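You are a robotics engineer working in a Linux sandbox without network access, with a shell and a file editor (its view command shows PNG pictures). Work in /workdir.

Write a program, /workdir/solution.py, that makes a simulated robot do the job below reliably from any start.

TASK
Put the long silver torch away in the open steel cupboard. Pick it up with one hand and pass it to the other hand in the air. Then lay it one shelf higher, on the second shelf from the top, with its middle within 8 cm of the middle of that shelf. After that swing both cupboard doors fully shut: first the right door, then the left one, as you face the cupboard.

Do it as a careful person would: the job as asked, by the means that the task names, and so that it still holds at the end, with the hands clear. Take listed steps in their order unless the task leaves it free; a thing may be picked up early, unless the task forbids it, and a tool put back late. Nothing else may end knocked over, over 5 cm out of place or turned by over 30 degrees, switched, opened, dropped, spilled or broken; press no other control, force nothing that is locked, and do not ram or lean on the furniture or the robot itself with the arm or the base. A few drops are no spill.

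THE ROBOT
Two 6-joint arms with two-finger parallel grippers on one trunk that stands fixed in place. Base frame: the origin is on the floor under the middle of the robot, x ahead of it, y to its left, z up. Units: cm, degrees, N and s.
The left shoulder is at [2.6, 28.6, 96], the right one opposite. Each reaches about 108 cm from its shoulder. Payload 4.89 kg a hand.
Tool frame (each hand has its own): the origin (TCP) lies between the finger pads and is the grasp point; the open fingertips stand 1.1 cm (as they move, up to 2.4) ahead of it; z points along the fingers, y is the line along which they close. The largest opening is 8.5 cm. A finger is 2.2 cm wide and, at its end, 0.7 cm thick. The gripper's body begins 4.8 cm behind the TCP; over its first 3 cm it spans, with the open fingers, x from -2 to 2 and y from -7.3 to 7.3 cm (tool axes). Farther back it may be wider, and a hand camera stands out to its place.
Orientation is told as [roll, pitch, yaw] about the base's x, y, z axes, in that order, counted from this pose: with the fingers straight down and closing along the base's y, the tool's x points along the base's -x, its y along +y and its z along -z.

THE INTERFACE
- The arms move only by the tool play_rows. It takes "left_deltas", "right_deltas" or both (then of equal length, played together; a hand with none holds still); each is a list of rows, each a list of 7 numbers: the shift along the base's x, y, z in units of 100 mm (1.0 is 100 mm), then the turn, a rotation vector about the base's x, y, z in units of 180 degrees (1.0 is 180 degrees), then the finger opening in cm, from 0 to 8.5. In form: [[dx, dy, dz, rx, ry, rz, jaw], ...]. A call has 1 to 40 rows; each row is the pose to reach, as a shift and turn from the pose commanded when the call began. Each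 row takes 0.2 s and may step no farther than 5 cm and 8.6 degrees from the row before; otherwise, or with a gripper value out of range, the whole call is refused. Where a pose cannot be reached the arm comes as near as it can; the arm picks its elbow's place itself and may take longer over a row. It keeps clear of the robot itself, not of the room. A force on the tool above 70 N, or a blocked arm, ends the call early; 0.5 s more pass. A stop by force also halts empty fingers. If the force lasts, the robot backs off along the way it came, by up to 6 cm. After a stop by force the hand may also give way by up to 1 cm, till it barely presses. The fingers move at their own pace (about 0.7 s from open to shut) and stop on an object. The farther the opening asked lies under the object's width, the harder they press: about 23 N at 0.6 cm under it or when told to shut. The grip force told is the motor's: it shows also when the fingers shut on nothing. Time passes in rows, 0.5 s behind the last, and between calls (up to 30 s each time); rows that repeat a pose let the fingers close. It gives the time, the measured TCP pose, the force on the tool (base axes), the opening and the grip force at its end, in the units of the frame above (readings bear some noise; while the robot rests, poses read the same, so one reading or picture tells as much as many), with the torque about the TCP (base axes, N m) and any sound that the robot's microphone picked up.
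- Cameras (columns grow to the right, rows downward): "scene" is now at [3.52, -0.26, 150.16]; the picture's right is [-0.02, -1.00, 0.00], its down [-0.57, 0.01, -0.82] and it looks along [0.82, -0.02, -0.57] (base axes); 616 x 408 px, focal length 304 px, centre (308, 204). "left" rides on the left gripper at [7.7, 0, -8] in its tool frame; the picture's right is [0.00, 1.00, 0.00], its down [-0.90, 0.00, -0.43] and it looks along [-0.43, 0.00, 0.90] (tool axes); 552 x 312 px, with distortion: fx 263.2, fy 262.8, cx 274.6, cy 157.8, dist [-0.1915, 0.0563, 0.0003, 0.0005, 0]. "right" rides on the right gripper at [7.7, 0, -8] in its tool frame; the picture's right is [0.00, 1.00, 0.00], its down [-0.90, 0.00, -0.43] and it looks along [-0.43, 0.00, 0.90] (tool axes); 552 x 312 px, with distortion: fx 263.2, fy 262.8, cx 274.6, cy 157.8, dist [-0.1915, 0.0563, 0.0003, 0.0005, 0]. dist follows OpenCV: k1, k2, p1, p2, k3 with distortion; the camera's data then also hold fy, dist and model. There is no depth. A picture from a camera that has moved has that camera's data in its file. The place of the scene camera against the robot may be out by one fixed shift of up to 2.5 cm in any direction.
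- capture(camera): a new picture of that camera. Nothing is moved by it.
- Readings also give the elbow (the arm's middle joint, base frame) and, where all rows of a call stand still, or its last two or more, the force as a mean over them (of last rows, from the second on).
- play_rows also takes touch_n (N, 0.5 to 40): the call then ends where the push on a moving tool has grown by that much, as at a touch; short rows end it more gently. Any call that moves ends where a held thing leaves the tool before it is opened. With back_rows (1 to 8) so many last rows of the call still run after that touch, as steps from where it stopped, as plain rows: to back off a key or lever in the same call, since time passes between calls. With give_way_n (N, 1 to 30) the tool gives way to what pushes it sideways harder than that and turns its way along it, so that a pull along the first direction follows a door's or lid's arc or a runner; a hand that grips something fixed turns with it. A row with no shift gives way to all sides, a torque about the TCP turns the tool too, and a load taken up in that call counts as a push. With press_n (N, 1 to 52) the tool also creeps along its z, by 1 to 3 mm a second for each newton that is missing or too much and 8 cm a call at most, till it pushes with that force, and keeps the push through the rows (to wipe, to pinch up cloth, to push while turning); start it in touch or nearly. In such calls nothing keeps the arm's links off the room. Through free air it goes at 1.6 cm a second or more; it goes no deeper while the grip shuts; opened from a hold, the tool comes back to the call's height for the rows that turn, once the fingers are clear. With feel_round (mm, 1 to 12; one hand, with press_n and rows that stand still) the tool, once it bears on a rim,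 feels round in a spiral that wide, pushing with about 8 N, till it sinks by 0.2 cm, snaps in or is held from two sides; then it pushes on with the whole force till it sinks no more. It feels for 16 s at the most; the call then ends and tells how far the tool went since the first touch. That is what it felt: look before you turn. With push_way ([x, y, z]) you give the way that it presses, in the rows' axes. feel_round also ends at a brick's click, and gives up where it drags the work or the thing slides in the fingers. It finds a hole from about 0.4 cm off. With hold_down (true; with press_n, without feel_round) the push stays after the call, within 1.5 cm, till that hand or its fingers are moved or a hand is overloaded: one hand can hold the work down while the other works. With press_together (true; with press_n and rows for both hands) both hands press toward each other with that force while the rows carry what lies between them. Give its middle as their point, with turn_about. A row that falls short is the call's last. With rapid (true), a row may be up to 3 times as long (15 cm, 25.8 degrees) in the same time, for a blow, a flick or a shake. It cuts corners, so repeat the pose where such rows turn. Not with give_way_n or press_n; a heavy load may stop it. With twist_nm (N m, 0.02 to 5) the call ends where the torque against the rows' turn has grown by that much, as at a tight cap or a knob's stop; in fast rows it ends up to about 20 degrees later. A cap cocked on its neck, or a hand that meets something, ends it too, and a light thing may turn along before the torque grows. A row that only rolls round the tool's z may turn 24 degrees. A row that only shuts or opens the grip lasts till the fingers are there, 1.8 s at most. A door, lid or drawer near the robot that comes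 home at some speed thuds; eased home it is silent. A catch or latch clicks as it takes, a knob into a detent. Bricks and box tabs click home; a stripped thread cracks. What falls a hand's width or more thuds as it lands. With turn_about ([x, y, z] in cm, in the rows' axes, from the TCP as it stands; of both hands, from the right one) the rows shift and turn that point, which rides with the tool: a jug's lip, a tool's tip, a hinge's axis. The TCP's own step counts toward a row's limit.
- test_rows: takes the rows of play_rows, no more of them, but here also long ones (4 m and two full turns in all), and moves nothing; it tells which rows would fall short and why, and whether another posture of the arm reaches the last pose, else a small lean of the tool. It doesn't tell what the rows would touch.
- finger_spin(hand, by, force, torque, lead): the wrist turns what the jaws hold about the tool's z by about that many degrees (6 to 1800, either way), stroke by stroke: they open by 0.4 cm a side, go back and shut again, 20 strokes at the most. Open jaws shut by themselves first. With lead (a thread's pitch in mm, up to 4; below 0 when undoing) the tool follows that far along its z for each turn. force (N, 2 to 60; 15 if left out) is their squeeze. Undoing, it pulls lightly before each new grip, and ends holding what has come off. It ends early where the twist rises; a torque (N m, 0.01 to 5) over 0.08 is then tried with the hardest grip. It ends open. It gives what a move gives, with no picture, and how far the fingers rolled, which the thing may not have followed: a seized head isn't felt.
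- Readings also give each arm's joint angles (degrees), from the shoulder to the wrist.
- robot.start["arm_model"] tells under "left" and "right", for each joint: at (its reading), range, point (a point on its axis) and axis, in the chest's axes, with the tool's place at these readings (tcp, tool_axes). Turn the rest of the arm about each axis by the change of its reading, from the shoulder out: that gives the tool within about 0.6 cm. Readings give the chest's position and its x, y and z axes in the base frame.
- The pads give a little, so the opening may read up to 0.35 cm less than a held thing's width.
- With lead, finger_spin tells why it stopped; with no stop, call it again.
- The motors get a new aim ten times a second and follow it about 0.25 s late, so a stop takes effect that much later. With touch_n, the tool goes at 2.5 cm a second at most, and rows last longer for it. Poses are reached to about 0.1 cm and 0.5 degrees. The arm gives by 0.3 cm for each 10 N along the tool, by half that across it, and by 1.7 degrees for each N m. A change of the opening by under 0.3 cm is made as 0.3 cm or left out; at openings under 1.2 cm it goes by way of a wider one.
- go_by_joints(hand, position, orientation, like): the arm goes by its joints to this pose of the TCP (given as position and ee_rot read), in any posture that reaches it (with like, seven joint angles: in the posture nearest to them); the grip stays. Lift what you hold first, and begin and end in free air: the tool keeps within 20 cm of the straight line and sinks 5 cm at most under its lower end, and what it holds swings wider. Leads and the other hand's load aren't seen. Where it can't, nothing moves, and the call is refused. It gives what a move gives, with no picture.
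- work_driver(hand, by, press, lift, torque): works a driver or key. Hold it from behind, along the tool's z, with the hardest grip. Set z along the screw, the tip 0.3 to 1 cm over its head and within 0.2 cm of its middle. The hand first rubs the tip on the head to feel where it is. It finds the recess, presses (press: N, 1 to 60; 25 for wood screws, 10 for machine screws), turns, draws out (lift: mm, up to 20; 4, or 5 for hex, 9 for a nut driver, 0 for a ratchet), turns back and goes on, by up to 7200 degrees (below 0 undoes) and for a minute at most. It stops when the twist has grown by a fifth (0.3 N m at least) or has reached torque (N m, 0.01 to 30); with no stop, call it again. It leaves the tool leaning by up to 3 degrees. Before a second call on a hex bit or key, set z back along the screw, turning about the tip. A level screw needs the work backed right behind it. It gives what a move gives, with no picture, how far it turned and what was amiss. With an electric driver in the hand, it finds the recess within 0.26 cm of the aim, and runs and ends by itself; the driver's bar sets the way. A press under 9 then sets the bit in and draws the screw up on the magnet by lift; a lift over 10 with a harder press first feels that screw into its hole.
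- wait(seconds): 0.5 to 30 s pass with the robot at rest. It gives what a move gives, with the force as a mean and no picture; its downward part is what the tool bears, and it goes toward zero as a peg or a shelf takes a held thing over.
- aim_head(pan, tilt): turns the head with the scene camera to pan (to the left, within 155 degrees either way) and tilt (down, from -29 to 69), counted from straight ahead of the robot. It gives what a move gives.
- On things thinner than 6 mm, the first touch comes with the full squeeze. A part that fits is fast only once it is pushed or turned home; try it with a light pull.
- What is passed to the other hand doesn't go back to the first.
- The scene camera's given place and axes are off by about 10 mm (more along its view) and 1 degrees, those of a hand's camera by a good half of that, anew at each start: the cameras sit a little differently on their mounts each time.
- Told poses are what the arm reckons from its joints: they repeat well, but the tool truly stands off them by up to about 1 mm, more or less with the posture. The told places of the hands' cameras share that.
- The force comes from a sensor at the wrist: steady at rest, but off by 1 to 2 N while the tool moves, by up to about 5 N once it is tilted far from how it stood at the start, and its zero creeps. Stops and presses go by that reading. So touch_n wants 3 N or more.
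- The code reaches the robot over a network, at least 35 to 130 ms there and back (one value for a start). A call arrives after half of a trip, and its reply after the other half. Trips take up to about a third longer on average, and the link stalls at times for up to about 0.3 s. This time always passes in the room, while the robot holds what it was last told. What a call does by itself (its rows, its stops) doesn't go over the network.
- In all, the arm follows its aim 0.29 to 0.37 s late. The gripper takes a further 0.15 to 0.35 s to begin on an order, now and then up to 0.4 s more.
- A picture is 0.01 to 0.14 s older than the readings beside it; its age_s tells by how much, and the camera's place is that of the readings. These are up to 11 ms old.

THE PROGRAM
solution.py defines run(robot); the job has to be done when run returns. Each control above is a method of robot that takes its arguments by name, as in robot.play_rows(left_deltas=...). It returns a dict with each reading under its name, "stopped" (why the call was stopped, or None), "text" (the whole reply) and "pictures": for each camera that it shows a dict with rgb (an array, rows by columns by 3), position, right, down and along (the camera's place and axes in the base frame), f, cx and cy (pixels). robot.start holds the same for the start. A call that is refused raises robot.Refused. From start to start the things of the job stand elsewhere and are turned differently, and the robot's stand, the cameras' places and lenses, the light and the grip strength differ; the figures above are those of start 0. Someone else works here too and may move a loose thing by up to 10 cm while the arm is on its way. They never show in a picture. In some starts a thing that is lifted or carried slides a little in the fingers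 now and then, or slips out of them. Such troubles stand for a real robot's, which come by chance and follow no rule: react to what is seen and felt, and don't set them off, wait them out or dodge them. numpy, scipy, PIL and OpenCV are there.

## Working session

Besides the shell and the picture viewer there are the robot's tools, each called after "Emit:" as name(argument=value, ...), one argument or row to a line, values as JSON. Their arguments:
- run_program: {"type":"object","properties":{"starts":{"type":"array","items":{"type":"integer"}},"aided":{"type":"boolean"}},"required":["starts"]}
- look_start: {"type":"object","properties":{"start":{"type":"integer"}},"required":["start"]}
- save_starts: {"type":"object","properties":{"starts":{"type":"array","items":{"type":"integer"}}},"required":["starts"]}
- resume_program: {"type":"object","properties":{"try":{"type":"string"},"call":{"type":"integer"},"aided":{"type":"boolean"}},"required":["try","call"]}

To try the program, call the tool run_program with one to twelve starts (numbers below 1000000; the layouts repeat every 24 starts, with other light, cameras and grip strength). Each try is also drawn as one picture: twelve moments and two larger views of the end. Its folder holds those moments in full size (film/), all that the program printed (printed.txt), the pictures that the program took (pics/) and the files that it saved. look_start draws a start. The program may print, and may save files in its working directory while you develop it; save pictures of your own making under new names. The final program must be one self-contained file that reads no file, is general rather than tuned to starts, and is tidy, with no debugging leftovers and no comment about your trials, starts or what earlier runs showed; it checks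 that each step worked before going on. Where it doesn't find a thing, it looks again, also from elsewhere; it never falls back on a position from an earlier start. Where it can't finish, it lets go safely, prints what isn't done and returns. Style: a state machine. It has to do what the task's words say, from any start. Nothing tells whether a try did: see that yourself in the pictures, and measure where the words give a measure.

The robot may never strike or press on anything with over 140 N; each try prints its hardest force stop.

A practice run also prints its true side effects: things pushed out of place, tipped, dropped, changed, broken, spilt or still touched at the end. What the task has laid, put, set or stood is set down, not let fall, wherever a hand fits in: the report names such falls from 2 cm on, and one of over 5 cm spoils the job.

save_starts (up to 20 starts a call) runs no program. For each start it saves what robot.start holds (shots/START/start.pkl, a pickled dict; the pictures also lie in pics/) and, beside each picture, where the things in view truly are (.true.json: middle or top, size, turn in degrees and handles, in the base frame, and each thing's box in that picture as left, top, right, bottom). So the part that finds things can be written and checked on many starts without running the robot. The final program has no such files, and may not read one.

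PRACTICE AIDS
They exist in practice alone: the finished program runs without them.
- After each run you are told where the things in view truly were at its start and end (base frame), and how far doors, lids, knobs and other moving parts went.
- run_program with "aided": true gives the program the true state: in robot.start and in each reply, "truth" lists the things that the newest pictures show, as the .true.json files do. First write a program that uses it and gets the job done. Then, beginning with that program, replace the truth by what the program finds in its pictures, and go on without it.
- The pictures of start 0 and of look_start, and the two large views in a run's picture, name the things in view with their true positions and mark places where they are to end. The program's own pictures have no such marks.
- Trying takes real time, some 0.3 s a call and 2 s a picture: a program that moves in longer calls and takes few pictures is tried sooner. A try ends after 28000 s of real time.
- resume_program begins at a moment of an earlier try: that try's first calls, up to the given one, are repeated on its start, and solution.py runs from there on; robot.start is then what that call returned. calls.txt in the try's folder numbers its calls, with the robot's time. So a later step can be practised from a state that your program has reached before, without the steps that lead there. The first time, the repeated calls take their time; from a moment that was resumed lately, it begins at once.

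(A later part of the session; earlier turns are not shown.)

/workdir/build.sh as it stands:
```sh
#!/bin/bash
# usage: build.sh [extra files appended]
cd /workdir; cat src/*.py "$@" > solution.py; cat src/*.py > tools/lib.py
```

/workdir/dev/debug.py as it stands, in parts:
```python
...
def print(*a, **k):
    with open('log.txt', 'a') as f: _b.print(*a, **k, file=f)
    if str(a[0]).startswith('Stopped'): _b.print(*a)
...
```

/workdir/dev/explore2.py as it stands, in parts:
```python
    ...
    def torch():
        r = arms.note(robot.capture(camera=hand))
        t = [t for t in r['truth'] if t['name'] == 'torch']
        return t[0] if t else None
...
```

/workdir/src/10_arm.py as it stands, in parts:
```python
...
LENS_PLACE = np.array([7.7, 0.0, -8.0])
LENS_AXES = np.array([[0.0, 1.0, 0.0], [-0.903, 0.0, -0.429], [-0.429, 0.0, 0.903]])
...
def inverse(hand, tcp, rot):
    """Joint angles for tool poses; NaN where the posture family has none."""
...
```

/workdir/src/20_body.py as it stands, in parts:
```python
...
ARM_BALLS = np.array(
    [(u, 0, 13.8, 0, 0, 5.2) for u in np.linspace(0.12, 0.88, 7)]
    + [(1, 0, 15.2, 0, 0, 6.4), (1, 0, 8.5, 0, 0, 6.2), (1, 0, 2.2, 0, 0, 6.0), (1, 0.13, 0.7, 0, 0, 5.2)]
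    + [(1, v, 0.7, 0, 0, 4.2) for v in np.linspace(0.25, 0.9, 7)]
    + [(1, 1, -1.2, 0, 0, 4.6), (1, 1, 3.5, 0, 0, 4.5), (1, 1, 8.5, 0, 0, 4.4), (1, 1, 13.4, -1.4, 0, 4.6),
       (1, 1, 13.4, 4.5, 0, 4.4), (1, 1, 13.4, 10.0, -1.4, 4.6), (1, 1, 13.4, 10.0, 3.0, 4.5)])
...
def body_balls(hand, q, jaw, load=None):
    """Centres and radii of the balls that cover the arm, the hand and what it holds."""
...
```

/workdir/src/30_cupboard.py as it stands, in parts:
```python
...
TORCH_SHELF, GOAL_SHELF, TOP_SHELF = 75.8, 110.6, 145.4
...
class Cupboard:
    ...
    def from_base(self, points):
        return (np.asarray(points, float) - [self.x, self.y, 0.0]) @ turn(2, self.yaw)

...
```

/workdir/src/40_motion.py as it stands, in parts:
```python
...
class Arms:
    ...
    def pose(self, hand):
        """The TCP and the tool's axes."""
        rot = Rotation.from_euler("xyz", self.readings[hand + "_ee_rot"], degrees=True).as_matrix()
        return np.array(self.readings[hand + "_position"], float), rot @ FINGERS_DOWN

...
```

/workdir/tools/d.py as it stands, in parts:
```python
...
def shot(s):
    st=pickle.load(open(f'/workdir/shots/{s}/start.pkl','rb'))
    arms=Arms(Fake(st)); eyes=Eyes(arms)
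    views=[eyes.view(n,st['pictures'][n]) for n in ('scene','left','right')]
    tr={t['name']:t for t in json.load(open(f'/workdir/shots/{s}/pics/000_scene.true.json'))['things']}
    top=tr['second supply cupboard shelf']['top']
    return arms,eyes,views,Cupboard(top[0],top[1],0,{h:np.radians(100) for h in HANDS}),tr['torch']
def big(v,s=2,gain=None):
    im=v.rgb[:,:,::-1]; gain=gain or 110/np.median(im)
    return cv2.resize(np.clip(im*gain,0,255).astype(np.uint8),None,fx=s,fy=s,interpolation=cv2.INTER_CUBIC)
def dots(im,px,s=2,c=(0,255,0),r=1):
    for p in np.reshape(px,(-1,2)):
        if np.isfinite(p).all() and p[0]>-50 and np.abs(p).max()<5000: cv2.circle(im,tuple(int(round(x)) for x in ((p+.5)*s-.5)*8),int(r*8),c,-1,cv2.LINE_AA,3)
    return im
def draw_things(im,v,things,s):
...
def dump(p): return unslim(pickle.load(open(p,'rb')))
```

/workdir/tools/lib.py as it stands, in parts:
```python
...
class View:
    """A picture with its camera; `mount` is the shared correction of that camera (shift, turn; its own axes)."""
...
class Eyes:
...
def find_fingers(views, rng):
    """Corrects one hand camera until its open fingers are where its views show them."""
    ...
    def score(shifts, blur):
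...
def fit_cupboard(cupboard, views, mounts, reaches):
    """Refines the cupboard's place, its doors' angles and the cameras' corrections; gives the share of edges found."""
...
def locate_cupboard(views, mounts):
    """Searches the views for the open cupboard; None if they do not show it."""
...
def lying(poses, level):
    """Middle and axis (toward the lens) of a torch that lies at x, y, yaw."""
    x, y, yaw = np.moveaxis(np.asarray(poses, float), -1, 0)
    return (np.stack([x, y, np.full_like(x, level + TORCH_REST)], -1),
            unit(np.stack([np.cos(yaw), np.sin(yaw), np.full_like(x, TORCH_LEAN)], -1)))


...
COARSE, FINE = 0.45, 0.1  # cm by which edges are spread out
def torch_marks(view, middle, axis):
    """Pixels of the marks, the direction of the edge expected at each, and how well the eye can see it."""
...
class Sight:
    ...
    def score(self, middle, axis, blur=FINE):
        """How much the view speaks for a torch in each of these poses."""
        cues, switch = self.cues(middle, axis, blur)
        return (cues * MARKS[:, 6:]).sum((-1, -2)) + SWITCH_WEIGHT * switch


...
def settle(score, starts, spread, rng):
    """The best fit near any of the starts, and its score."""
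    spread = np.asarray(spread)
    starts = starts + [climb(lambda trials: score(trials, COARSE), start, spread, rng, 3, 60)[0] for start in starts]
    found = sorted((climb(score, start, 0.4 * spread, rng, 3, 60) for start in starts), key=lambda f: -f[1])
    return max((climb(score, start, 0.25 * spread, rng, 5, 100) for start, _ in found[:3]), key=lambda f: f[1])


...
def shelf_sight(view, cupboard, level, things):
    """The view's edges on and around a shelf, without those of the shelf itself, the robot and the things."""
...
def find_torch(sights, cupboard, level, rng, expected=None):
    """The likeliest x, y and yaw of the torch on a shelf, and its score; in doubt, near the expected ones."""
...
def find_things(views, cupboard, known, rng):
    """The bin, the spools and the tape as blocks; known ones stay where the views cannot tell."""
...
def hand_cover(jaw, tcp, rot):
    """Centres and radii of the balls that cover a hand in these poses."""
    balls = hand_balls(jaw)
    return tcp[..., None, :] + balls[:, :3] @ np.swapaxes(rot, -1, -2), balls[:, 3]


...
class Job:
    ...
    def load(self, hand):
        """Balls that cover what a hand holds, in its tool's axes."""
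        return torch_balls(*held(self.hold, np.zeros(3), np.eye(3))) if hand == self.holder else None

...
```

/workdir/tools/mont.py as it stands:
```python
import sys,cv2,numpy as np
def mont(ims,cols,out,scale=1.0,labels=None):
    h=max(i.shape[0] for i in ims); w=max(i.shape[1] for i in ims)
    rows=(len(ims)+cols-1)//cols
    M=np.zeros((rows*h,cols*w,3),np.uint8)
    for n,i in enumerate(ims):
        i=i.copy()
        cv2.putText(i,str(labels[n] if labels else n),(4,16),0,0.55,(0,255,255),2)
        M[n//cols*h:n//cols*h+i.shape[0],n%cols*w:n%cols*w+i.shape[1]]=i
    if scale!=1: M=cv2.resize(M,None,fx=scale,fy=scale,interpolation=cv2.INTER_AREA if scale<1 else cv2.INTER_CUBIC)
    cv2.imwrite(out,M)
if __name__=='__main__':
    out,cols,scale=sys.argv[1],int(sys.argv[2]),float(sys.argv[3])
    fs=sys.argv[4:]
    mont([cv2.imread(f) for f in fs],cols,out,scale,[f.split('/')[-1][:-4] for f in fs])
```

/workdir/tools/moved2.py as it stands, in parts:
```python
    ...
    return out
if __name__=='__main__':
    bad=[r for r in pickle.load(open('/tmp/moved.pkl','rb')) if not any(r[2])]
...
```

```bash
cd /workdir && sed -i '1i\\' src/10_arm.py && head -3 src/10_arm.py && ./build.sh && sed -n 18,30p solution.py && cd tools && export OMP_NUM_THREADS=1 OPENBLAS_NUM_THREADS=1 && (python fake.py 3 $(seq 0 2 23) > /tmp/f0.txt 2>&1 & python fake.py 3 $(seq 1 2 23) > /tmp/f1.txt 2>&1; wait); cat /tmp/f0.txt /tmp/f1.txt | cut -c1-150
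```

```text
# ---------------------------------------------------------------- geometry

from collections import Counter, namedtuple
from itertools import product

import cv2
import numpy as np
from scipy import ndimage
from scipy.spatial.transform import Rotation

# ---------------------------------------------------------------- geometry

UP = np.array([0.0, 0.0, 1.0])


0 3 OK cpu 23 sim 203 (2.5, 'pick:l') choose pick:l offer lay:r
2 3 OK cpu 24 sim 171 (3.1, 'offer') choose pick:r offer lay:l
4 3 OK cpu 61 sim 251 (2.2, 'approach') choose widen choose pick:l relay choose pick:r offer lay:l
6 3 OK cpu 20 sim 188 (3.1, 'lay:l') choose pick:r offer lay:l
8 3 OK cpu 21 sim 199 (2.9, 'approach') choose pick:l offer lay:r
10 3 OK cpu 19 sim 166 (3.2, 'approach') choose pick:r offer lay:l
12 3 OK cpu 23 sim 176 (3.3, 'shut_door') choose pick:r offer lay:l
14 3 OK cpu 21 sim 194 (3.0, 'approach') choose pick:r offer lay:l
16 3 OK cpu 21 sim 200 (2.5, 'pick:l') choose pick:l offer lay:r
18 3 OK cpu 18 sim 187 (3.2, 'shut_door') choose pick:l offer lay:r
20 3 OK cpu 33 sim 243 (1.4, 'pick:r') choose widen choose pick:l relay choose pick:r offer lay:l
22 3 OK cpu 27 sim 227 (2.5, 'pick:r') choose widen choose pick:l relay choose pick:r offer lay:l
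1 3 OK cpu 20 sim 182 (3.0, 'pick:r') choose pick:r offer lay:l
3 3 OK cpu 24 sim 155 (2.6, 'pick:r') choose pick:r offer lay:l
5 3 OK cpu 20 sim 179 (2.9, 'lay:r') choose pick:l offer lay:r
7 3 OK cpu 34 sim 164 (2.1, 'shut_door') choose pick:r offer lay:l
9 3 OK cpu 25 sim 175 (1.7, 'pick:r') choose pick:r offer lay:l
11 3 OK cpu 21 sim 175 (3.5, 'lay:l') choose pick:r offer lay:l
13 3 OK cpu 23 sim 193 (2.4, 'pick:l') choose pick:l offer lay:r
15 3 OK cpu 20 sim 176 (3.1, 'lay:l') choose pick:r offer lay:l
17 3 OK cpu 23 sim 175 (3.1, 'lay:l') choose pick:r offer lay:l
19 3 OK cpu 16 sim 161 (2.2, 'pick:l') choose pick:l offer lay:r
21 3 OK cpu 19 sim 197 (3.2, 'lay:r') choose pick:l offer lay:r
23 3 OK cpu 17 sim 178 (3.1, 'shut_door') choose pick:r offer lay:l
```

Emit:
run_program(
  starts=[63,64,65,66,67,68,69,70,71,72,73,74],
  aided=false,
)

```text
start 63: the program ran to its end; ended at 274 s after 109 calls; force stops 0; side effects: none; picture: runs/018_start63/film.png
truly, at the start (base frame, cm): torch middle [99.8, 3.6, 78.1], turned 174.0 degrees; second supply cupboard shelf top [98.5, 0.0, 110.6], turned -90.0 degrees; right supply cupboard door middle [53.8, -45.2, 92.0], turned to 100.0 degrees (shut 0.0, open 105.0); left supply cupboard door middle [53.8, 45.2, 92.0], turned to 100.0 degrees (shut 0.0, open 105.0)
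truly, at the end (base frame, cm): torch middle [97.7, 2.7, 112.8], turned -35.0 degrees; second supply cupboard shelf top [98.5, 0.0, 110.6], turned -90.0 degrees; right supply cupboard door middle [75.7, -21.2, 92.0], turned to -0.0 degrees (shut 0.0, open 105.0); left supply cupboard door middle [75.7, 21.2, 92.0], turned to -0.0 degrees (shut 0.0, open 105.0)
truly, parts that move: right supply cupboard door turns from 0 (shut) to 105 (open) degrees: 100 at the start, 0 to 100 on the way, -0 at the end; left supply cupboard door turns from 0 (shut) to 105 (open) degrees: 100 at the start, -0 to 100 on the way, -0 at the end

start 64: the program ran to its end; ended at 266 s after 107 calls; force stops 0; side effects: none; picture: runs/018_start64/film.png
truly, at the start (base frame, cm): torch middle [95.6, -9.6, 78.1], turned -88.0 degrees; second supply cupboard shelf top [98.5, 0.0, 110.6], turned -90.0 degrees; right supply cupboard door middle [53.8, -45.2, 92.0], turned to 100.0 degrees (shut 0.0, open 105.0); left supply cupboard door middle [53.8, 45.2, 92.0], turned to 100.0 degrees (shut 0.0, open 105.0)
truly, at the end (base frame, cm): torch middle [97.9, 1.4, 112.7], turned -141.0 degrees; right supply cupboard door middle [75.7, -21.2, 92.0], turned to -0.0 degrees (shut 0.0, open 105.0); left supply cupboard door middle [75.7, 21.2, 92.0], turned to -0.0 degrees (shut 0.0, open 105.0)
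truly, parts that move: right supply cupboard door turns from 0 (shut) to 105 (open) degrees: 100 at the start, 0 to 100 on the way, -0 at the end; left supply cupboard door turns from 0 (shut) to 105 (open) degrees: 100 at the start, -0 to 100 on the way, -0 at the end

start 65: the program ran to its end; ended at 449 s after 120 calls; force stops 0; side effects: none; picture: runs/018_start65/film.png
truly, at the start (base frame, cm): torch middle [83.6, 8.9, 78.1], turned 159.0 degrees; second supply cupboard shelf top [98.5, 0.0, 110.6], turned -90.0 degrees; right supply cupboard door middle [53.8, -45.2, 92.0], turned to 100.0 degrees (shut 0.0, open 105.0); left supply cupboard door middle [53.8, 45.2, 92.0], turned to 100.0 degrees (shut 0.0, open 105.0)
truly, at the end (base frame, cm): torch middle [96.6, -0.8, 112.1], turned -169.0 degrees; right supply cupboard door middle [53.8, -45.2, 92.0], turned to 100.0 degrees (shut 0.0, open 105.0); left supply cupboard door middle [53.8, 45.2, 92.0], turned to 100.0 degrees (shut 0.0, open 105.0)
truly, parts that move: right supply cupboard door turns from 0 (shut) to 105 (open) degrees: 100 at the start, 100 to 100 on the way, 100 at the end; left supply cupboard door turns from 0 (shut) to 105 (open) degrees: 100 at the start, 100 to 100 on the way, 100 at the end
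Stopped, as the step 'search' keeps coming back: neither hand can reach the torch. Not done: laying it in the middle of the second shelf from the top; shutting the right door; shutting the left door.

start 66: the program ran to its end; ended at 283 s after 115 calls; force stops 0; side effects: none; picture: runs/018_start66/film.png
truly, at the start (base frame, cm): torch middle [85.4, 11.0, 78.0], turned 8.0 degrees; second supply cupboard shelf top [98.5, 0.0, 110.6], turned -90.0 degrees; right supply cupboard door middle [53.8, -45.2, 92.0], turned to 100.0 degrees (shut 0.0, open 105.0); left supply cupboard door middle [53.8, 45.2, 92.0], turned to 100.0 degrees (shut 0.0, open 105.0)
truly, at the end (base frame, cm): torch middle [98.1, 0.0, 112.6], turned -169.0 degrees; second supply cupboard shelf top [98.5, 0.0, 110.6], turned -90.0 degrees; right supply cupboard door middle [75.7, -21.2, 92.0], turned to -0.0 degrees (shut 0.0, open 105.0); left supply cupboard door middle [75.7, 21.2, 92.0], turned to -0.0 degrees (shut 0.0, open 105.0)
truly, parts that move: right supply cupboard door turns from 0 (shut) to 105 (open) degrees: 100 at the start, 0 to 100 on the way, -0 at the end; left supply cupboard door turns from 0 (shut) to 105 (open) degrees: 100 at the start, -0 to 100 on the way, -0 at the end

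start 67: the program ran to its end; ended at 297 s after 119 calls; force stops 0; side effects: none; picture: runs/018_start67/film.png
truly, at the start (base frame, cm): torch middle [99.6, 9.2, 78.1], turned -78.0 degrees; second supply cupboard shelf top [103.5, 5.0, 110.6], turned -90.0 degrees; right supply cupboard door middle [58.8, -40.2, 92.0], turned to 100.0 degrees (shut 0.0, open 105.0); left supply cupboard door middle [58.8, 50.2, 92.0], turned to 100.0 degrees (shut 0.0, open 105.0)
truly, at the end (base frame, cm): torch middle [102.1, 5.0, 112.7], turned -151.0 degrees; right supply cupboard door middle [80.7, -16.2, 92.0], turned to -0.0 degrees (shut 0.0, open 105.0); left supply cupboard door middle [80.7, 26.2, 92.0], turned to -0.0 degrees (shut 0.0, open 105.0)
truly, parts that move: right supply cupboard door turns from 0 (shut) to 105 (open) degrees: 100 at the start, 0 to 100 on the way, -0 at the end; left supply cupboard door turns from 0 (shut) to 105 (open) degrees: 100 at the start, -0 to 100 on the way, -0 at the end

start 68: the program ran to its end; ended at 416 s after 172 calls; force stops 0; side effects: none; picture: runs/018_start68/film.png
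truly, at the start (base frame, cm): torch middle [112.2, 34.6, 78.1], turned 139.0 degrees; second supply cupboard shelf top [108.5, 30.0, 110.6], turned -90.0 degrees; right supply cupboard door middle [63.8, -15.2, 92.0], turned to 100.0 degrees (shut 0.0, open 105.0); left supply cupboard door middle [63.8, 75.2, 92.0], turned to 100.0 degrees (shut 0.0, open 105.0)
truly, at the end (base frame, cm): torch middle [107.3, 28.9, 112.5], turned -23.0 degrees; second supply cupboard shelf top [108.5, 30.0, 110.6], turned -90.0 degrees; right supply cupboard door middle [85.7, 8.8, 92.0], turned to -0.0 degrees (shut 0.0, open 105.0); left supply cupboard door middle [85.7, 51.2, 92.0], turned to -0.0 degrees (shut 0.0, open 105.0)
truly, parts that move: right supply cupboard door turns from 0 (shut) to 105 (open) degrees: 100 at the start, 0 to 105 on the way, -0 at the end; left supply cupboard door turns from 0 (shut) to 105 (open) degrees: 100 at the start, -0 to 100 on the way, -0 at the end

start 69: the program ran to its end; ended at 276 s after 109 calls; force stops 0; side effects: none; picture: runs/018_start69/film.png
truly, at the start (base frame, cm): torch middle [82.1, -2.1, 78.0], turned 51.0 degrees; second supply cupboard shelf top [98.5, 0.0, 110.6], turned -90.0 degrees; right supply cupboard door middle [53.8, -45.2, 92.0], turned to 100.0 degrees (shut 0.0, open 105.0); left supply cupboard door middle [53.8, 45.2, 92.0], turned to 100.0 degrees (shut 0.0, open 105.0)
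truly, at the end (base frame, cm): torch middle [95.6, 0.7, 112.7], turned -179.0 degrees; second supply cupboard shelf top [98.5, 0.0, 110.6], turned -90.0 degrees; right supply cupboard door middle [75.7, -21.2, 92.0], turned to -0.0 degrees (shut 0.0, open 105.0); left supply cupboard door middle [75.7, 21.2, 92.0], turned to -0.0 degrees (shut 0.0, open 105.0)
truly, parts that move: right supply cupboard door turns from 0 (shut) to 105 (open) degrees: 100 at the start, 0 to 100 on the way, -0 at the end; left supply cupboard door turns from 0 (shut) to 105 (open) degrees: 100 at the start, -0 to 100 on the way, -0 at the end

start 70: the program ran to its end; ended at 392 s after 159 calls; force stops 0; side effects: none; picture: runs/018_start70/film.png
truly, at the start (base frame, cm): torch middle [112.5, 35.0, 78.1], turned -169.0 degrees; second supply cupboard shelf top [108.5, 30.0, 110.6], turned -90.0 degrees; right supply cupboard door middle [63.8, -15.2, 92.0], turned to 100.0 degrees (shut 0.0, open 105.0); left supply cupboard door middle [63.8, 75.2, 92.0], turned to 100.0 degrees (shut 0.0, open 105.0)
truly, at the end (base frame, cm): torch middle [108.1, 28.9, 112.5], turned -25.0 degrees; second supply cupboard shelf top [108.5, 30.0, 110.6], turned -90.0 degrees; right supply cupboard door middle [85.7, 8.8, 92.0], turned to -0.0 degrees (shut 0.0, open 105.0); left supply cupboard door middle [85.7, 51.2, 92.0], turned to -0.0 degrees (shut 0.0, open 105.0)
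truly, parts that move: right supply cupboard door turns from 0 (shut) to 105 (open) degrees: 100 at the start, 0 to 105 on the way, -0 at the end; left supply cupboard door turns from 0 (shut) to 105 (open) degrees: 100 at the start, -0 to 100 on the way, -0 at the end

start 71: the program ran to its end; ended at 286 s after 113 calls; force stops 0; side effects: none; picture: runs/018_start71/film.png
truly, at the start (base frame, cm): torch middle [83.2, 6.3, 78.0], turned -26.0 degrees; second supply cupboard shelf top [98.5, 0.0, 110.6], turned -90.0 degrees; right supply cupboard door middle [53.8, -45.2, 92.0], turned to 100.0 degrees (shut 0.0, open 105.0); left supply cupboard door middle [53.8, 45.2, 92.0], turned to 100.0 degrees (shut 0.0, open 105.0)
truly, at the end (base frame, cm): torch middle [96.8, -0.6, 112.7], turned -163.0 degrees; second supply cupboard shelf top [98.5, 0.0, 110.6], turned -90.0 degrees; right supply cupboard door middle [75.7, -21.2, 92.0], turned to -0.0 degrees (shut 0.0, open 105.0); left supply cupboard door middle [75.7, 21.2, 92.0], turned to -0.0 degrees (shut 0.0, open 105.0)
truly, parts that move: right supply cupboard door turns from 0 (shut) to 105 (open) degrees: 100 at the start, 0 to 100 on the way, -0 at the end; left supply cupboard door turns from 0 (shut) to 105 (open) degrees: 100 at the start, -0 to 100 on the way, -0 at the end

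start 72: the program ran to its end; ended at 280 s after 111 calls; force stops 0; side effects: none; picture: runs/018_start72/film.png
truly, at the start (base frame, cm): torch middle [95.4, 2.5, 78.1], turned -75.0 degrees; second supply cupboard shelf top [98.5, 0.0, 110.6], turned -90.0 degrees; right supply cupboard door middle [53.8, -45.2, 92.0], turned to 100.0 degrees (shut 0.0, open 105.0); left supply cupboard door middle [53.8, 45.2, 92.0], turned to 100.0 degrees (shut 0.0, open 105.0); masking tape middle [85.4, 22.1, 116.8], turned -78.0 degrees; masking tape middle [85.4, 22.1, 114.3], turned -78.0 degrees; masking tape middle [85.4, 22.1, 111.8], turned -78.0 degrees
truly, at the end (base frame, cm): torch middle [96.4, -0.3, 112.7], turned 171.0 degrees; second supply cupboard shelf top [98.5, 0.0, 110.6], turned -90.0 degrees; right supply cupboard door middle [75.7, -21.2, 92.0], turned to -0.0 degrees (shut 0.0, open 105.0); left supply cupboard door middle [75.7, 21.2, 92.0], turned to -0.0 degrees (shut 0.0, open 105.0)
truly, parts that move: right supply cupboard door turns from 0 (shut) to 105 (open) degrees: 100 at the start, 0 to 100 on the way, -0 at the end; left supply cupboard door turns from 0 (shut) to 105 (open) degrees: 100 at the start, -0 to 100 on the way, -0 at the end

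start 73: the program ran to its end; ended at 268 s after 107 calls; force stops 0; side effects: none; picture: runs/018_start73/film.png
truly, at the start (base frame, cm): torch middle [87.1, 3.5, 78.1], turned 91.0 degrees; second supply cupboard shelf top [98.5, 0.0, 110.6], turned -90.0 degrees; right supply cupboard door middle [53.8, -45.2, 92.0], turned to 100.0 degrees (shut 0.0, open 105.0); left supply cupboard door middle [53.8, 45.2, 92.0], turned to 100.0 degrees (shut 0.0, open 105.0)
truly, at the end (base frame, cm): torch middle [97.4, 1.5, 112.5], turned 36.0 degrees; right supply cupboard door middle [75.7, -21.2, 92.0], turned to -0.0 degrees (shut 0.0, open 105.0); left supply cupboard door middle [75.7, 21.2, 92.0], turned to -0.0 degrees (shut 0.0, open 105.0)
truly, parts that move: right supply cupboard door turns from 0 (shut) to 105 (open) degrees: 100 at the start, 0 to 100 on the way, -0 at the end; left supply cupboard door turns from 0 (shut) to 105 (open) degrees: 100 at the start, -0 to 100 on the way, -0 at the end

start 74: the program ran to its end; ended at 281 s after 113 calls; force stops 0; side effects: none; picture: runs/018_start74/film.png
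truly, at the start (base frame, cm): torch middle [83.0, -2.7, 78.0], turned -25.0 degrees; second supply cupboard shelf top [98.5, 0.0, 110.6], turned -90.0 degrees; right supply cupboard door middle [53.8, -45.2, 92.0], turned to 100.0 degrees (shut 0.0, open 105.0); left supply cupboard door middle [53.8, 45.2, 92.0], turned to 100.0 degrees (shut 0.0, open 105.0)
truly, at the end (base frame, cm): torch middle [97.5, -0.1, 112.7], turned -177.0 degrees; second supply cupboard shelf top [98.5, 0.0, 110.6], turned -90.0 degrees; right supply cupboard door middle [75.7, -21.2, 92.0], turned to -0.0 degrees (shut 0.0, open 105.0); left supply cupboard door middle [75.7, 21.2, 92.0], turned to -0.0 degrees (shut 0.0, open 105.0)
truly, parts that move: right supply cupboard door turns from 0 (shut) to 105 (open) degrees: 100 at the start, 0 to 100 on the way, -0 at the end; left supply cupboard door turns from 0 (shut) to 105 (open) degrees: 100 at the start, -0 to 100 on the way, -0 at the end
```

```bash
cd /workdir && ls runs/018_start65 runs/018_start65/pics | head -70 | tr '\n' ' '; grep -n -v test_rows runs/018_start65/calls.txt | cut -c1-110 | sed -n 1,130p | awk 'NR>38'
```

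```text
runs/018_start65: calls.txt film film.png pics printed.txt solution.py  runs/018_start65/pics: 000_left.json 000_left.png 000_right.json 000_right.png 000_scene.json 000_scene.png 008_scene.json 008_scene.png 014_left.json 014_left.png 023_right.json 023_right.png 029_right.json 029_right.png 033_right.json 033_right.png 038_right.json 038_right.png 040_scene.json 040_scene.png 051_left.json 051_left.png 052_right.json 052_right.png 054_scene.json 054_scene.png 065_left.json 065_left.png 066_right.json 066_right.png 068_scene.json 068_scene.png 077_left.json 077_left.png 079_scene.json 079_scene.png 090_left.json 090_left.png 095_left.json 095_left.png 099_left.json 099_left.png 102_left.json 102_left.png 106_left.json 106_left.png 110_left.json 110_left.png 114_left.json 114_left.png 118_left.json 118_left.png 122_left.json 122_left.png 126_left.json 126_left.png 130_left.json 130_left.png 134_left.json 134_left.png 138_left.json 56:56 139.8 s play_rows
58:58 143.3 s play_rows
60:60 148.1 s play_rows
61:61 148.2 s capture
62:62 149.5 s aim_head
63:63 149.6 s capture
65:65 153.9 s play_rows
67:67 156.7 s play_rows
69:69 158.3 s play_rows
70:70 160.4 s play_rows
72:72 163.5 s play_rows
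73:73 163.6 s capture
75:75 169.9 s play_rows
76:76 171.8 s play_rows
77:77 171.8 s capture
79:79 177.4 s play_rows
80:80 177.4 s capture
82:82 185.1 s play_rows
83:83 185.1 s capture
85:85 195.6 s play_rows
86:86 195.7 s capture
88:88 220.0 s play_rows
89:89 220.1 s capture
91:91 242.1 s play_rows
92:92 242.2 s capture
94:94 263.2 s play_rows
95:95 263.2 s capture
97:97 284.8 s play_rows
98:98 284.8 s capture
100:100 308.2 s play_rows
101:101 308.2 s capture
103:103 326.8 s play_rows
104:104 326.8 s capture
106:106 348.9 s play_rows
107:107 348.9 s capture
109:109 367.6 s play_rows
110:110 367.7 s capture
112:112 387.2 s play_rows
113:113 387.2 s capture
115:115 413.7 s play_rows
116:116 413.8 s capture
118:118 447.1 s play_rows
120:120 448.6 s play_rows
```

View /workdir/runs/018_start65/film.png

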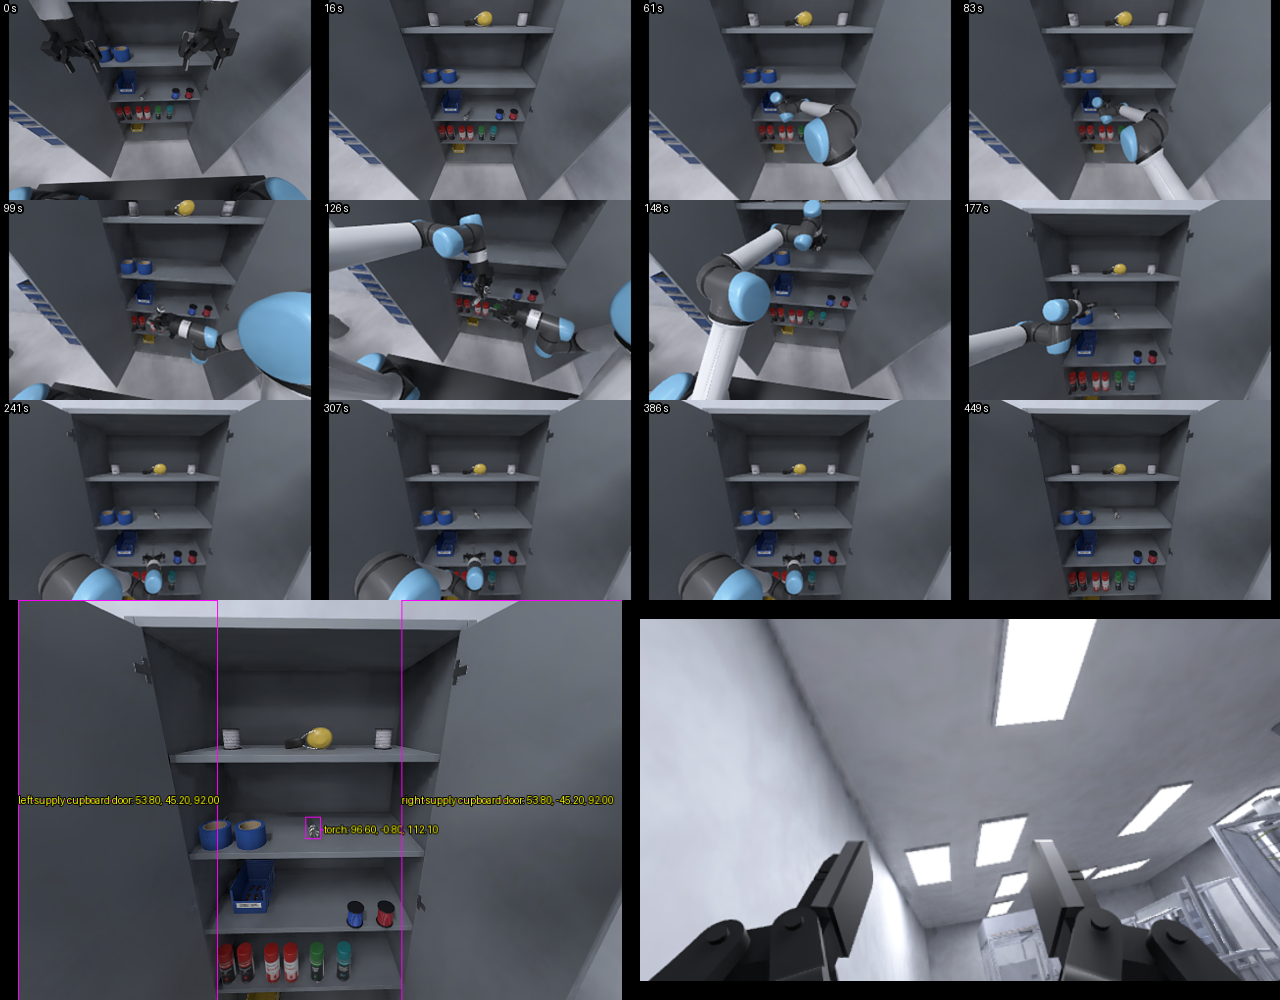

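```bash
cd /workdir && ./build.sh dev/debug.py && python - <<'EOF'
import cv2,numpy as np
ims=[cv2.imread(f'/workdir/runs/018_start65/pics/{n}_left.png') for n in('090','095','099','102')]
cv2.imwrite('/workdir/pics/m.png',np.vstack([np.hstack(ims[:2]),np.hstack(ims[2:])]))
EOF
```

```text
(no output)
```

View /workdir/pics/m.png

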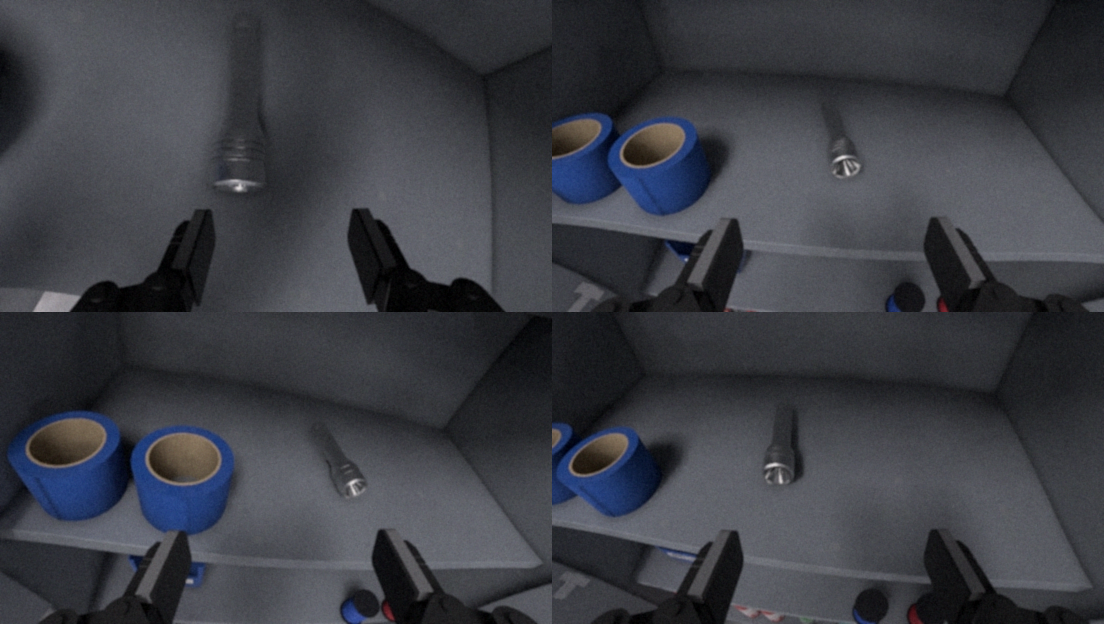

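Emit:
run_program(
  starts=[65],
  aided=true,
)

```text
start 65: the program ran to its end; ended at 284 s after 111 calls; force stops 0; side effects: none; picture: runs/019_start65/film.png
truly, at the start (base frame, cm): torch middle [83.6, 8.9, 78.1], turned 159.0 degrees; second supply cupboard shelf top [98.5, 0.0, 110.6], turned -90.0 degrees; right supply cupboard door middle [53.8, -45.2, 92.0], turned to 100.0 degrees (shut 0.0, open 105.0); left supply cupboard door middle [53.8, 45.2, 92.0], turned to 100.0 degrees (shut 0.0, open 105.0)
truly, at the end (base frame, cm): torch middle [97.7, 0.6, 112.7], turned 11.0 degrees; second supply cupboard shelf top [98.5, 0.0, 110.6], turned -90.0 degrees; right supply cupboard door middle [75.7, -21.2, 92.0], turned to -0.0 degrees (shut 0.0, open 105.0); left supply cupboard door middle [75.7, 21.2, 92.0], turned to -0.0 degrees (shut 0.0, open 105.0)
truly, parts that move: right supply cupboard door turns from 0 (shut) to 105 (open) degrees: 100 at the start, 0 to 100 on the way, -0 at the end; left supply cupboard door turns from 0 (shut) to 105 (open) degrees: 100 at the start, -0 to 100 on the way, -0 at the end
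```

```bash
cd /workdir && grep -E "find_torch|cupboard" runs/019_start65/log.txt | cut -c1-150; cat runs/018_start65/pics/095_left.json | head -c 600; cat > tools/raw.py <<'EOF'
from d import *
import glob
def raw_view(path,mount,jaw=8.5):
    j=json.load(open(path+'.json')); name=path.split('_')[-1]; j['rgb']=cv2.imread(path+'.png')[...,::-1]
    axes=Rotation.from_matrix([j[k] for k in('right','down','along')]).as_matrix()
    rot=axes.T@Rotation.from_matrix(LENS_AXES).as_matrix(); tcp=np.array(j['position'])-rot@LENS_PLACE
    c,r=hand_cover(jaw,tcp,rot)
    return View(name,j,mount,np.column_stack([c,r+0.25]),(tcp,rot,jaw))
if __name__=='__main__':
    a,out,true=dump(sorted(glob.glob('/workdir/runs/019_start65/*torch.pkl'))[0]); cup,things=a[1],a[3]; mount=a[0][0].mount; print(a[0][0].name,mount)
    rng=np.random.default_rng(0); true=np.array([96.6,-0.8,np.radians(-169)]); ims=[]; S=[]
    for n,level in(('090',GOAL_SHELF),('095',GOAL_SHELF),('099',GOAL_SHELF),('102',GOAL_SHELF),('106',TORCH_SHELF),('110',TORCH_SHELF),('114',TORCH_SHELF)):
        v=raw_view(f'/workdir/runs/018_start65/pics/{n}_left',mount,6.4 if n=='090' else 8.5); s=shelf_sight(v,cup,level,things)
        p,sc=find_torch([s],cup,level,rng); p2,sc2=settle(lambda P,b=FINE:s.score(*lying(P,level),b),[true],[0.3,0.3,0.03],rng)
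        print(n,p[:2],np.degrees(p[2]).round(),round(float(sc),1),'near true',p2[:2],round(float(sc2),1))
        if n!='090' and level==GOAL_SHELF: S.append(s); print('   all',find_torch(S,cup,level,rng))
        if n in('090','095','106'):
            im=big(v,1); dots(im,torch_marks(v,*lying(p,level))[0][:28],1,r=0.7)
            e=np.repeat((255*np.clip(s.crests[...,2],0,1))[...,None],3,2); e[...,0]=np.maximum(e[...,0],120*(1-s.usable)); ims.append(np.vstack([im,e.astype(np.uint8)]))
    cv2.imwrite('/workdir/pics/m.png',np.hstack(ims))
EOF
cd tools && python raw.py
```

```text
   cupboard 98.52 0.12 [ -0.04 100.05  99.73] 5
   find_torch#1 n1 [83.41  9.01] 159.1 score 9.4  | true ([83.6, 8.9, 78.1], 159.0, 0)
   cupboard 98.49 0.22 [ -0.   100.07  99.48] [[-1, 26], [-17, -20], [-18, -31], [-14, 22], [-14, 35]]
   find_torch#2 n1 [83.51  9.11] 159.5 score 11.4 alike 0.99 | true ([83.6, 8.9, 78.1], 159.0, 0)
   find_torch#2 n2 [83.49  9.05] 159.3 score 19.7 alike 1.00 | true ([83.6, 8.9, 78.1], 159.0, 0)
   find_torch#3 n1 [83.54  9.1 ] 159.0 score 13.2 alike 1.00 | true ([83.6, 8.9, 78.1], 159.0, 0)
   find_torch#4 n1 [83.65  9.  ] 159.6 score 13.0 alike 0.99 | true ([83.6, 8.9, 78.1], 159.0, 0)
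   find_torch#9 n1 [97.79  0.51] 12.1 score 10.6 alike 0.97 | true ([97.7, 0.6, 112.7], 11.0, 36)
   find_torch#9 n1 [97.78  0.51] 12.0 score 10.6 alike 0.97 | true ([97.7, 0.6, 112.7], 11.0, 36)
{"position": [63.78, 0.19, 138.67], "right": [0.0535, -0.9971, 0.0554], "down": [-0.6995, -0.0771, -0.7105], "along": [0.7126, -0.0008, -0.7016], "f": 263.2, "cx": 274.6, "cy": 157.8, "fy": 262.8, "dist": [-0.1915, 0.0563, 0.0003, 0.0005, 0], "model": "radial", "age_s": 0.036}left [-0.44 -0.38 -0.01  0.   -0.   -0.  ]
090 [74.44  8.55] 76.0 0.1 near true [96.71 -0.78] -7.7
095 [119.25  40.77] 97.0 0.1 near true [96.6  -0.63] -3.6
   all (array([119.63,  37.68,   1.94]), np.float64(0.060053530518020065))
099 [96.58 -0.51] 189.0 4.1 near true [96.6  -0.51] 4.1
   all (array([96.52, -0.6 ,  3.32]), np.float64(-0.9357298014348707))
102 [96.24 -0.89] 191.0 1.5 near true [96.23 -0.89] 1.5
   all (array([117.86,  40.69,   5.2 ]), np.float64(-0.6252470814927036))
106 [84.24 43.01] 183.0 0.1 near true [97.27 -0.24] -26.2
110 [89.56 41.57] 139.0 0.1 near true [97.05  0.02] -25.0
114 [85.91 43.52] 154.0 0.0 near true [99.   -1.78] -23.7
```

View /workdir/pics/m.png

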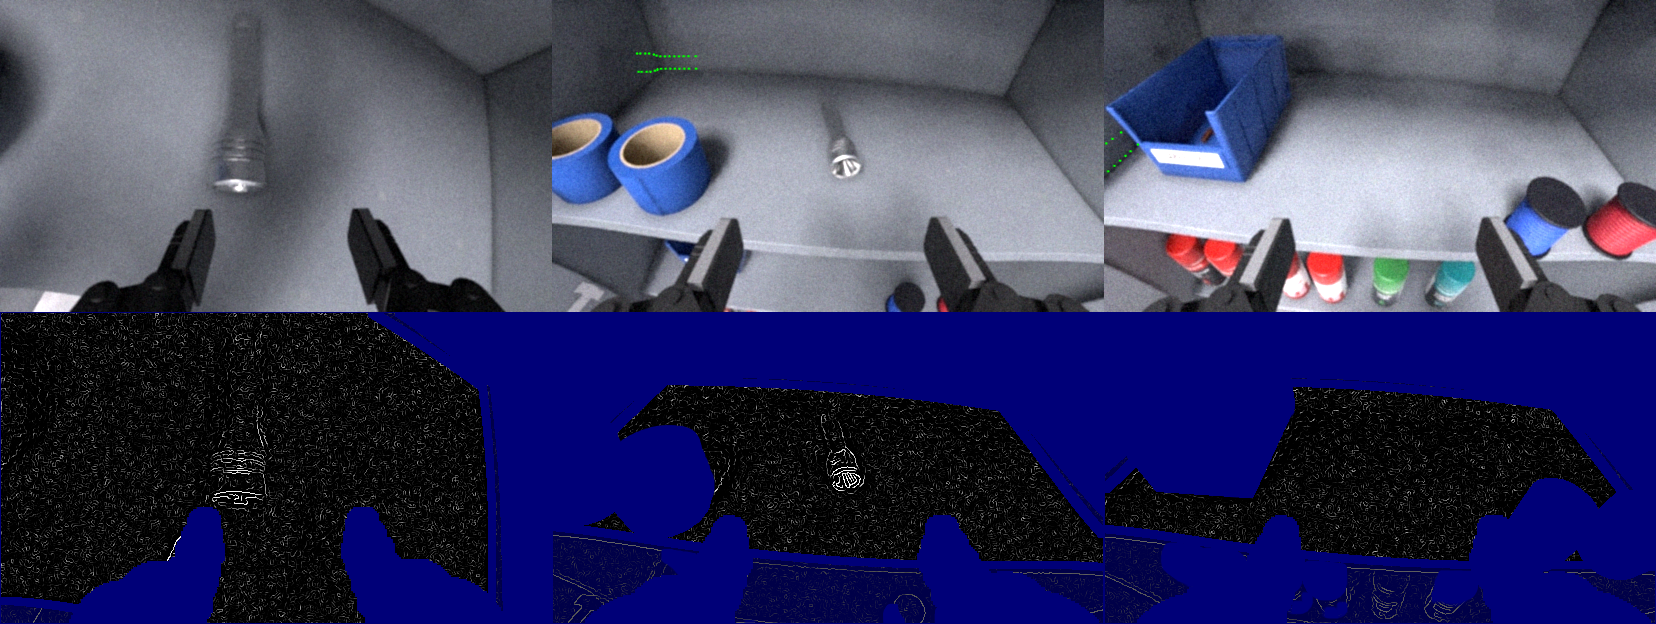

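```bash
cd /workdir/tools && cat > raw2.py <<'EOF'
from raw import *
a,out,true=dump(sorted(glob.glob('/workdir/runs/019_start65/*torch.pkl'))[0]); cup,things=a[1],a[3]; mount=a[0][0].mount
rng=np.random.default_rng(0); ims=[]
for n,level in[('095',GOAL_SHELF),('099',GOAL_SHELF),('102',GOAL_SHELF)]+[(n,TORCH_SHELF) for n in('106','110','114','118','122')]:
    v=raw_view(f'/workdir/runs/018_start65/pics/{n}_left',mount); things=find_things([v],cup,things,rng); s=shelf_sight(v,cup,level,things)
    print(n,[np.round(cup.from_base([t[0],t[1],0])[:2]).astype(int).tolist()+[t.low] for t in things])
    if level==TORCH_SHELF:
        p,sc=find_torch([s],cup,level,rng); print('   ',p,sc)
        if len(ims)<2:
            im=big(v,1); dots(im,torch_marks(v,*lying(p,level))[0][:28],1,r=0.7); draw_things(im,v,things,1)
            e=np.repeat((255*np.clip(s.crests[...,2],0,1))[...,None],3,2); e[...,0]=np.maximum(e[...,0],120*(1-s.usable)); ims.append(np.vstack([im,e.astype(np.uint8)]))
cv2.imwrite('/workdir/pics/m.png',np.hstack(ims))
EOF
python raw2.py; grep -n "capture" ../runs/018_start65/calls.txt | wc -l; ls ../runs/018_start65/pics/*.png | wc -l; sed -n 1,12p ../runs/018_start65/calls.txt
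```

```text
095 [[-1, 26, 75.8], [-13, 35, 110.6], [-11, 23, 110.6], [-17, -20, 75.8], [-18, -31, 75.8]]
099 [[-1, 26, 75.8], [-18, -19, 75.8], [-14, 35, 110.6], [-11, 23, 110.6], [-18, -31, 75.8]]
102 [[-1, 26, 75.8], [-13, 22, 110.6], [-18, -19, 75.8], [-14, 35, 110.6], [-18, -31, 75.8]]
106 [[-1, 27, 75.8], [-18, -20, 75.8], [-18, -32, 75.8], [-13, 22, 110.6], [-14, 35, 110.6]]
    [84.47 43.25  6.06] 0.09181082867921196
110 [[-1, 27, 75.8], [-18, -20, 75.8], [-18, -32, 75.8], [-13, 22, 110.6], [-14, 35, 110.6]]
    [82.93 42.95  0.16] 0.21239251546432097
114 [[-1, 26, 75.8], [-18, -20, 75.8], [-18, -31, 75.8], [-13, 22, 110.6], [-14, 35, 110.6]]
    [85.   44.08  2.96] 0.07089121143948376
118 [[0, 27, 75.8], [-17, -20, 75.8], [-18, -31, 75.8], [-13, 22, 110.6], [-14, 35, 110.6]]
    [118.18  22.59   5.14] 0.23791170541581041
122 [[-1, 27, 75.8], [-17, -20, 75.8], [-18, -31, 75.8], [-13, 22, 110.6], [-14, 35, 110.6]]
    [84.52 44.2   2.84] 0.05897660499292432
30
33
1 8.6 s test_rows
2 11.3 s play_rows
3 11.6 s test_rows
4 14.3 s play_rows
5 15.4 s aim_head
6 15.5 s capture
7 17.5 s test_rows
8 24.8 s play_rows
9 24.9 s test_rows
10 26.4 s play_rows
11 26.4 s capture
12 43.4 s test_rows
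```

Emit:
save_starts(
  starts=[65],
)

```text
shots/65: start.pkl, pics/000_scene.true.json, pics/000_right.true.json, pics/000_left.true.json
```

```bash
cd /workdir/tools && cat > raw3.py <<'EOF'
from raw import *
R='/workdir/runs/018_start65/pics/'
for seed in range(3):
    rng=np.random.default_rng(seed); arms,eyes,views,cup0,_=shot(65)
    for v,n in zip(views,('scene','left','right')):
        v.rgb=cv2.imread(R+f'000_{n}.png')[...,::-1].astype(np.float32); v.light=np.log(v.rgb.mean(2)+12)
    for v in views[1:]: find_fingers([v],rng)
    m0=eyes.mounts['left'].copy(); cup=locate_cupboard(views,eyes.mounts); things=find_things(views,cup,[],rng)
    j=json.load(open(R+'008_scene.json')); j['rgb']=cv2.imread(R+'008_scene.png')[...,::-1]; views.append(View('scene',j,eyes.mounts['scene'],np.zeros((0,4))))
    things=find_things(views[-1:],cup,things,rng)
    v=raw_view(R+'014_left',eyes.mounts['left']); views.append(v); find_fingers([o for o in views if o.name=='left'],rng); fit_cupboard(cup,views,eyes.mounts,(5,4,3,3,2.5,2.5))
    print(seed,m0,eyes.mounts['left'],eyes.mounts['right'],cup.x,cup.y)
    things=find_things([v],cup,things,rng)
    for n in('095','099','102','106'): v=raw_view(R+n+'_left',eyes.mounts['left']); things=find_things([v],cup,things,rng)
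    print('  ',len(things),find_torch([shelf_sight(v,cup,TORCH_SHELF,things)],cup,TORCH_SHELF,rng))
EOF
python raw3.py
```

```text
0 [-0.43 -0.32 -0.12  0.    0.    0.  ] [-0.39 -0.38 -0.01  0.   -0.   -0.  ] [ 0.22  0.55  0.53 -0.   -0.01 -0.  ] 98.48352751455815 0.16162932324926338
   5 (array([113.45,  22.69,   6.01]), np.float64(0.10586689114776814))
1 [-0.43 -0.32 -0.12  0.    0.    0.  ] [-0.4  -0.38 -0.01  0.   -0.   -0.  ] [ 0.22  0.55  0.53 -0.   -0.01 -0.  ] 98.48415389966762 0.1615271127063928
   5 (array([89.12, 40.53,  2.14]), np.float64(0.09271743270624266))
2 [-0.43 -0.32 -0.12  0.    0.    0.  ] [-0.39 -0.38 -0.01  0.   -0.   -0.  ] [ 0.22  0.55  0.53 -0.   -0.01 -0.  ] 98.48381451709419 0.1608546149425297
   5 (array([112.8 ,  22.07,   6.12]), np.float64(0.14073995368354847))
```

```bash
cd /workdir/tools && python - <<'EOF'
from raw import *
for f in sorted(glob.glob('/workdir/runs/018_start65/pics/*_left.json'))[5:]:
    j=json.load(open(f)); print(f[-13:-5],j['position'],j['along'],end=' | ')
EOF
diff <(sed -n '/def finds/,/def see_torch/p;/def search/,/def measure/p' ../runs/018_start65/solution.py) <(sed -n '/def finds/,/def see_torch/p;/def search/,/def measure/p' lib.py) && echo same; sed -n 73,90p ../runs/018_start65/calls.txt | tr '\n' ';'; cat ../runs/018_start65/printed.txt
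```

```text
090_left [85.48, 1.22, 133.07] [0.2757, -0.2915, -0.916] | 095_left [63.78, 0.19, 138.67] [0.7126, -0.0008, -0.7016] | 099_left [63.85, 17.89, 138.63] [0.6992, -0.2091, -0.6838] | 102_left [67.16, -12.32, 139.66] [0.6482, 0.0929, -0.7559] | 106_left [64.03, 0.32, 103.73] [0.7119, 0.0012, -0.7023] | 110_left [64.03, 0.34, 103.77] [0.7119, -0.0051, -0.7022] | 114_left [64.02, 0.49, 103.88] [0.7122, -0.0053, -0.702] | 118_left [64.11, 0.49, 104.14] [0.7057, -0.0046, -0.7085] | 122_left [64.71, -0.03, 104.4] [0.6932, 0.0085, -0.7207] | 126_left [64.06, 0.35, 104.02] [0.7068, -0.0051, -0.7074] | 130_left [63.86, 0.31, 103.77] [0.7128, 0.0009, -0.7013] | 134_left [63.86, 0.52, 104.2] [0.7131, -0.0065, -0.701] | 138_left [63.77, 0.35, 103.73] [0.7126, 0.0002, -0.7016] | 142_left [63.77, 0.45, 103.85] [0.7127, -0.0058, -0.7015] | 146_left [63.79, 0.32, 103.74] [0.7131, 0.0001, -0.7011] | same
73 163.6 s capture;74 167.0 s test_rows;75 169.9 s play_rows;76 171.8 s play_rows;77 171.8 s capture;78 175.5 s test_rows;79 177.4 s play_rows;80 177.4 s capture;81 182.4 s test_rows;82 185.1 s play_rows;83 185.1 s capture;84 191.9 s test_rows;85 195.6 s play_rows;86 195.7 s capture;87 219.1 s test_rows;88 220.0 s play_rows;89 220.1 s capture;90 241.2 s test_rows;Stopped, as the step 'search' keeps coming back: neither hand can reach the torch. Not done: laying it in the middle of the second shelf from the top; shutting the right door; shutting the left door.
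```

```bash
cd /workdir/tools && python - <<'EOF'
from raw import *
D=[]
for f in sorted(glob.glob('/workdir/runs/01[679]_*/*torch.pkl')):
    v=dump(f)[0][0][0]; tcp,rot,jaw=v.tool; c,r=hand_cover(jaw,tcp,rot); n=len(v.balls)//2; b=v.balls[:n] if v.name=='left' else v.balls[n:]
    D.append((b[len(ARM_BALLS):,:3]-c)[:24].mean(0)@rot)
D=np.array(D); print(len(D),D.mean(0),np.abs(D).max(0),np.percentile(np.linalg.norm(D,axis=1),[50,90,100]))
a,out,true=dump(sorted(glob.glob('/workdir/runs/019_start65/*torch.pkl'))[0]); cup,things=a[1],a[3]; v0=a[0][0]; print(v0.told_eye,v0.tool[2]); rng=np.random.default_rng(0)
v=raw_view('/workdir/runs/018_start65/pics/106_left',v0.mount); q=inverse('left',*v.tool[:2]); print(np.degrees(q))
c,r=body_balls('left',q,8.5); v.balls=np.column_stack([c,r+0.25])
t=find_things([v],cup,things,rng); s=shelf_sight(v,cup,TORCH_SHELF,t); print(len(t),find_torch([s],cup,TORCH_SHELF,rng))
for k in range(5):
    s=shelf_sight(v,cup,TORCH_SHELF,t[:k]+t[k+1:]); print(k,np.array(t[k][:2]),find_torch([s],cup,TORCH_SHELF,rng))
EOF
```

```text
140 [-0.   -0.    0.02] [0.12 0.1  0.11] [0.07 0.11 0.14]
[ 63.77   0.13 103.74] 8.53
[  33.51   46.96   98.73  212.49  123.21 -163.72]
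5 (array([90.95, 41.25,  2.43]), np.float64(0.1696890203149898))
0 [97.8  26.65] (array([89.02, 25.93,  1.49]), np.float64(6.666736825264047))
1 [ 80.59 -19.58] (array([ 79.24, -26.29,   8.22]), np.float64(0.4747668404125883))
2 [ 80.59 -31.58] (array([ 85.48, -36.31,   5.43]), np.float64(1.0053100855993589))
3 [84.24 22.32] (array([117.66,  23.04,   3.3 ]), np.float64(0.02956643614020087))
4 [84.24 35.52] (array([122.45,  16.85,   5.32]), np.float64(0.024258447532533485))
```

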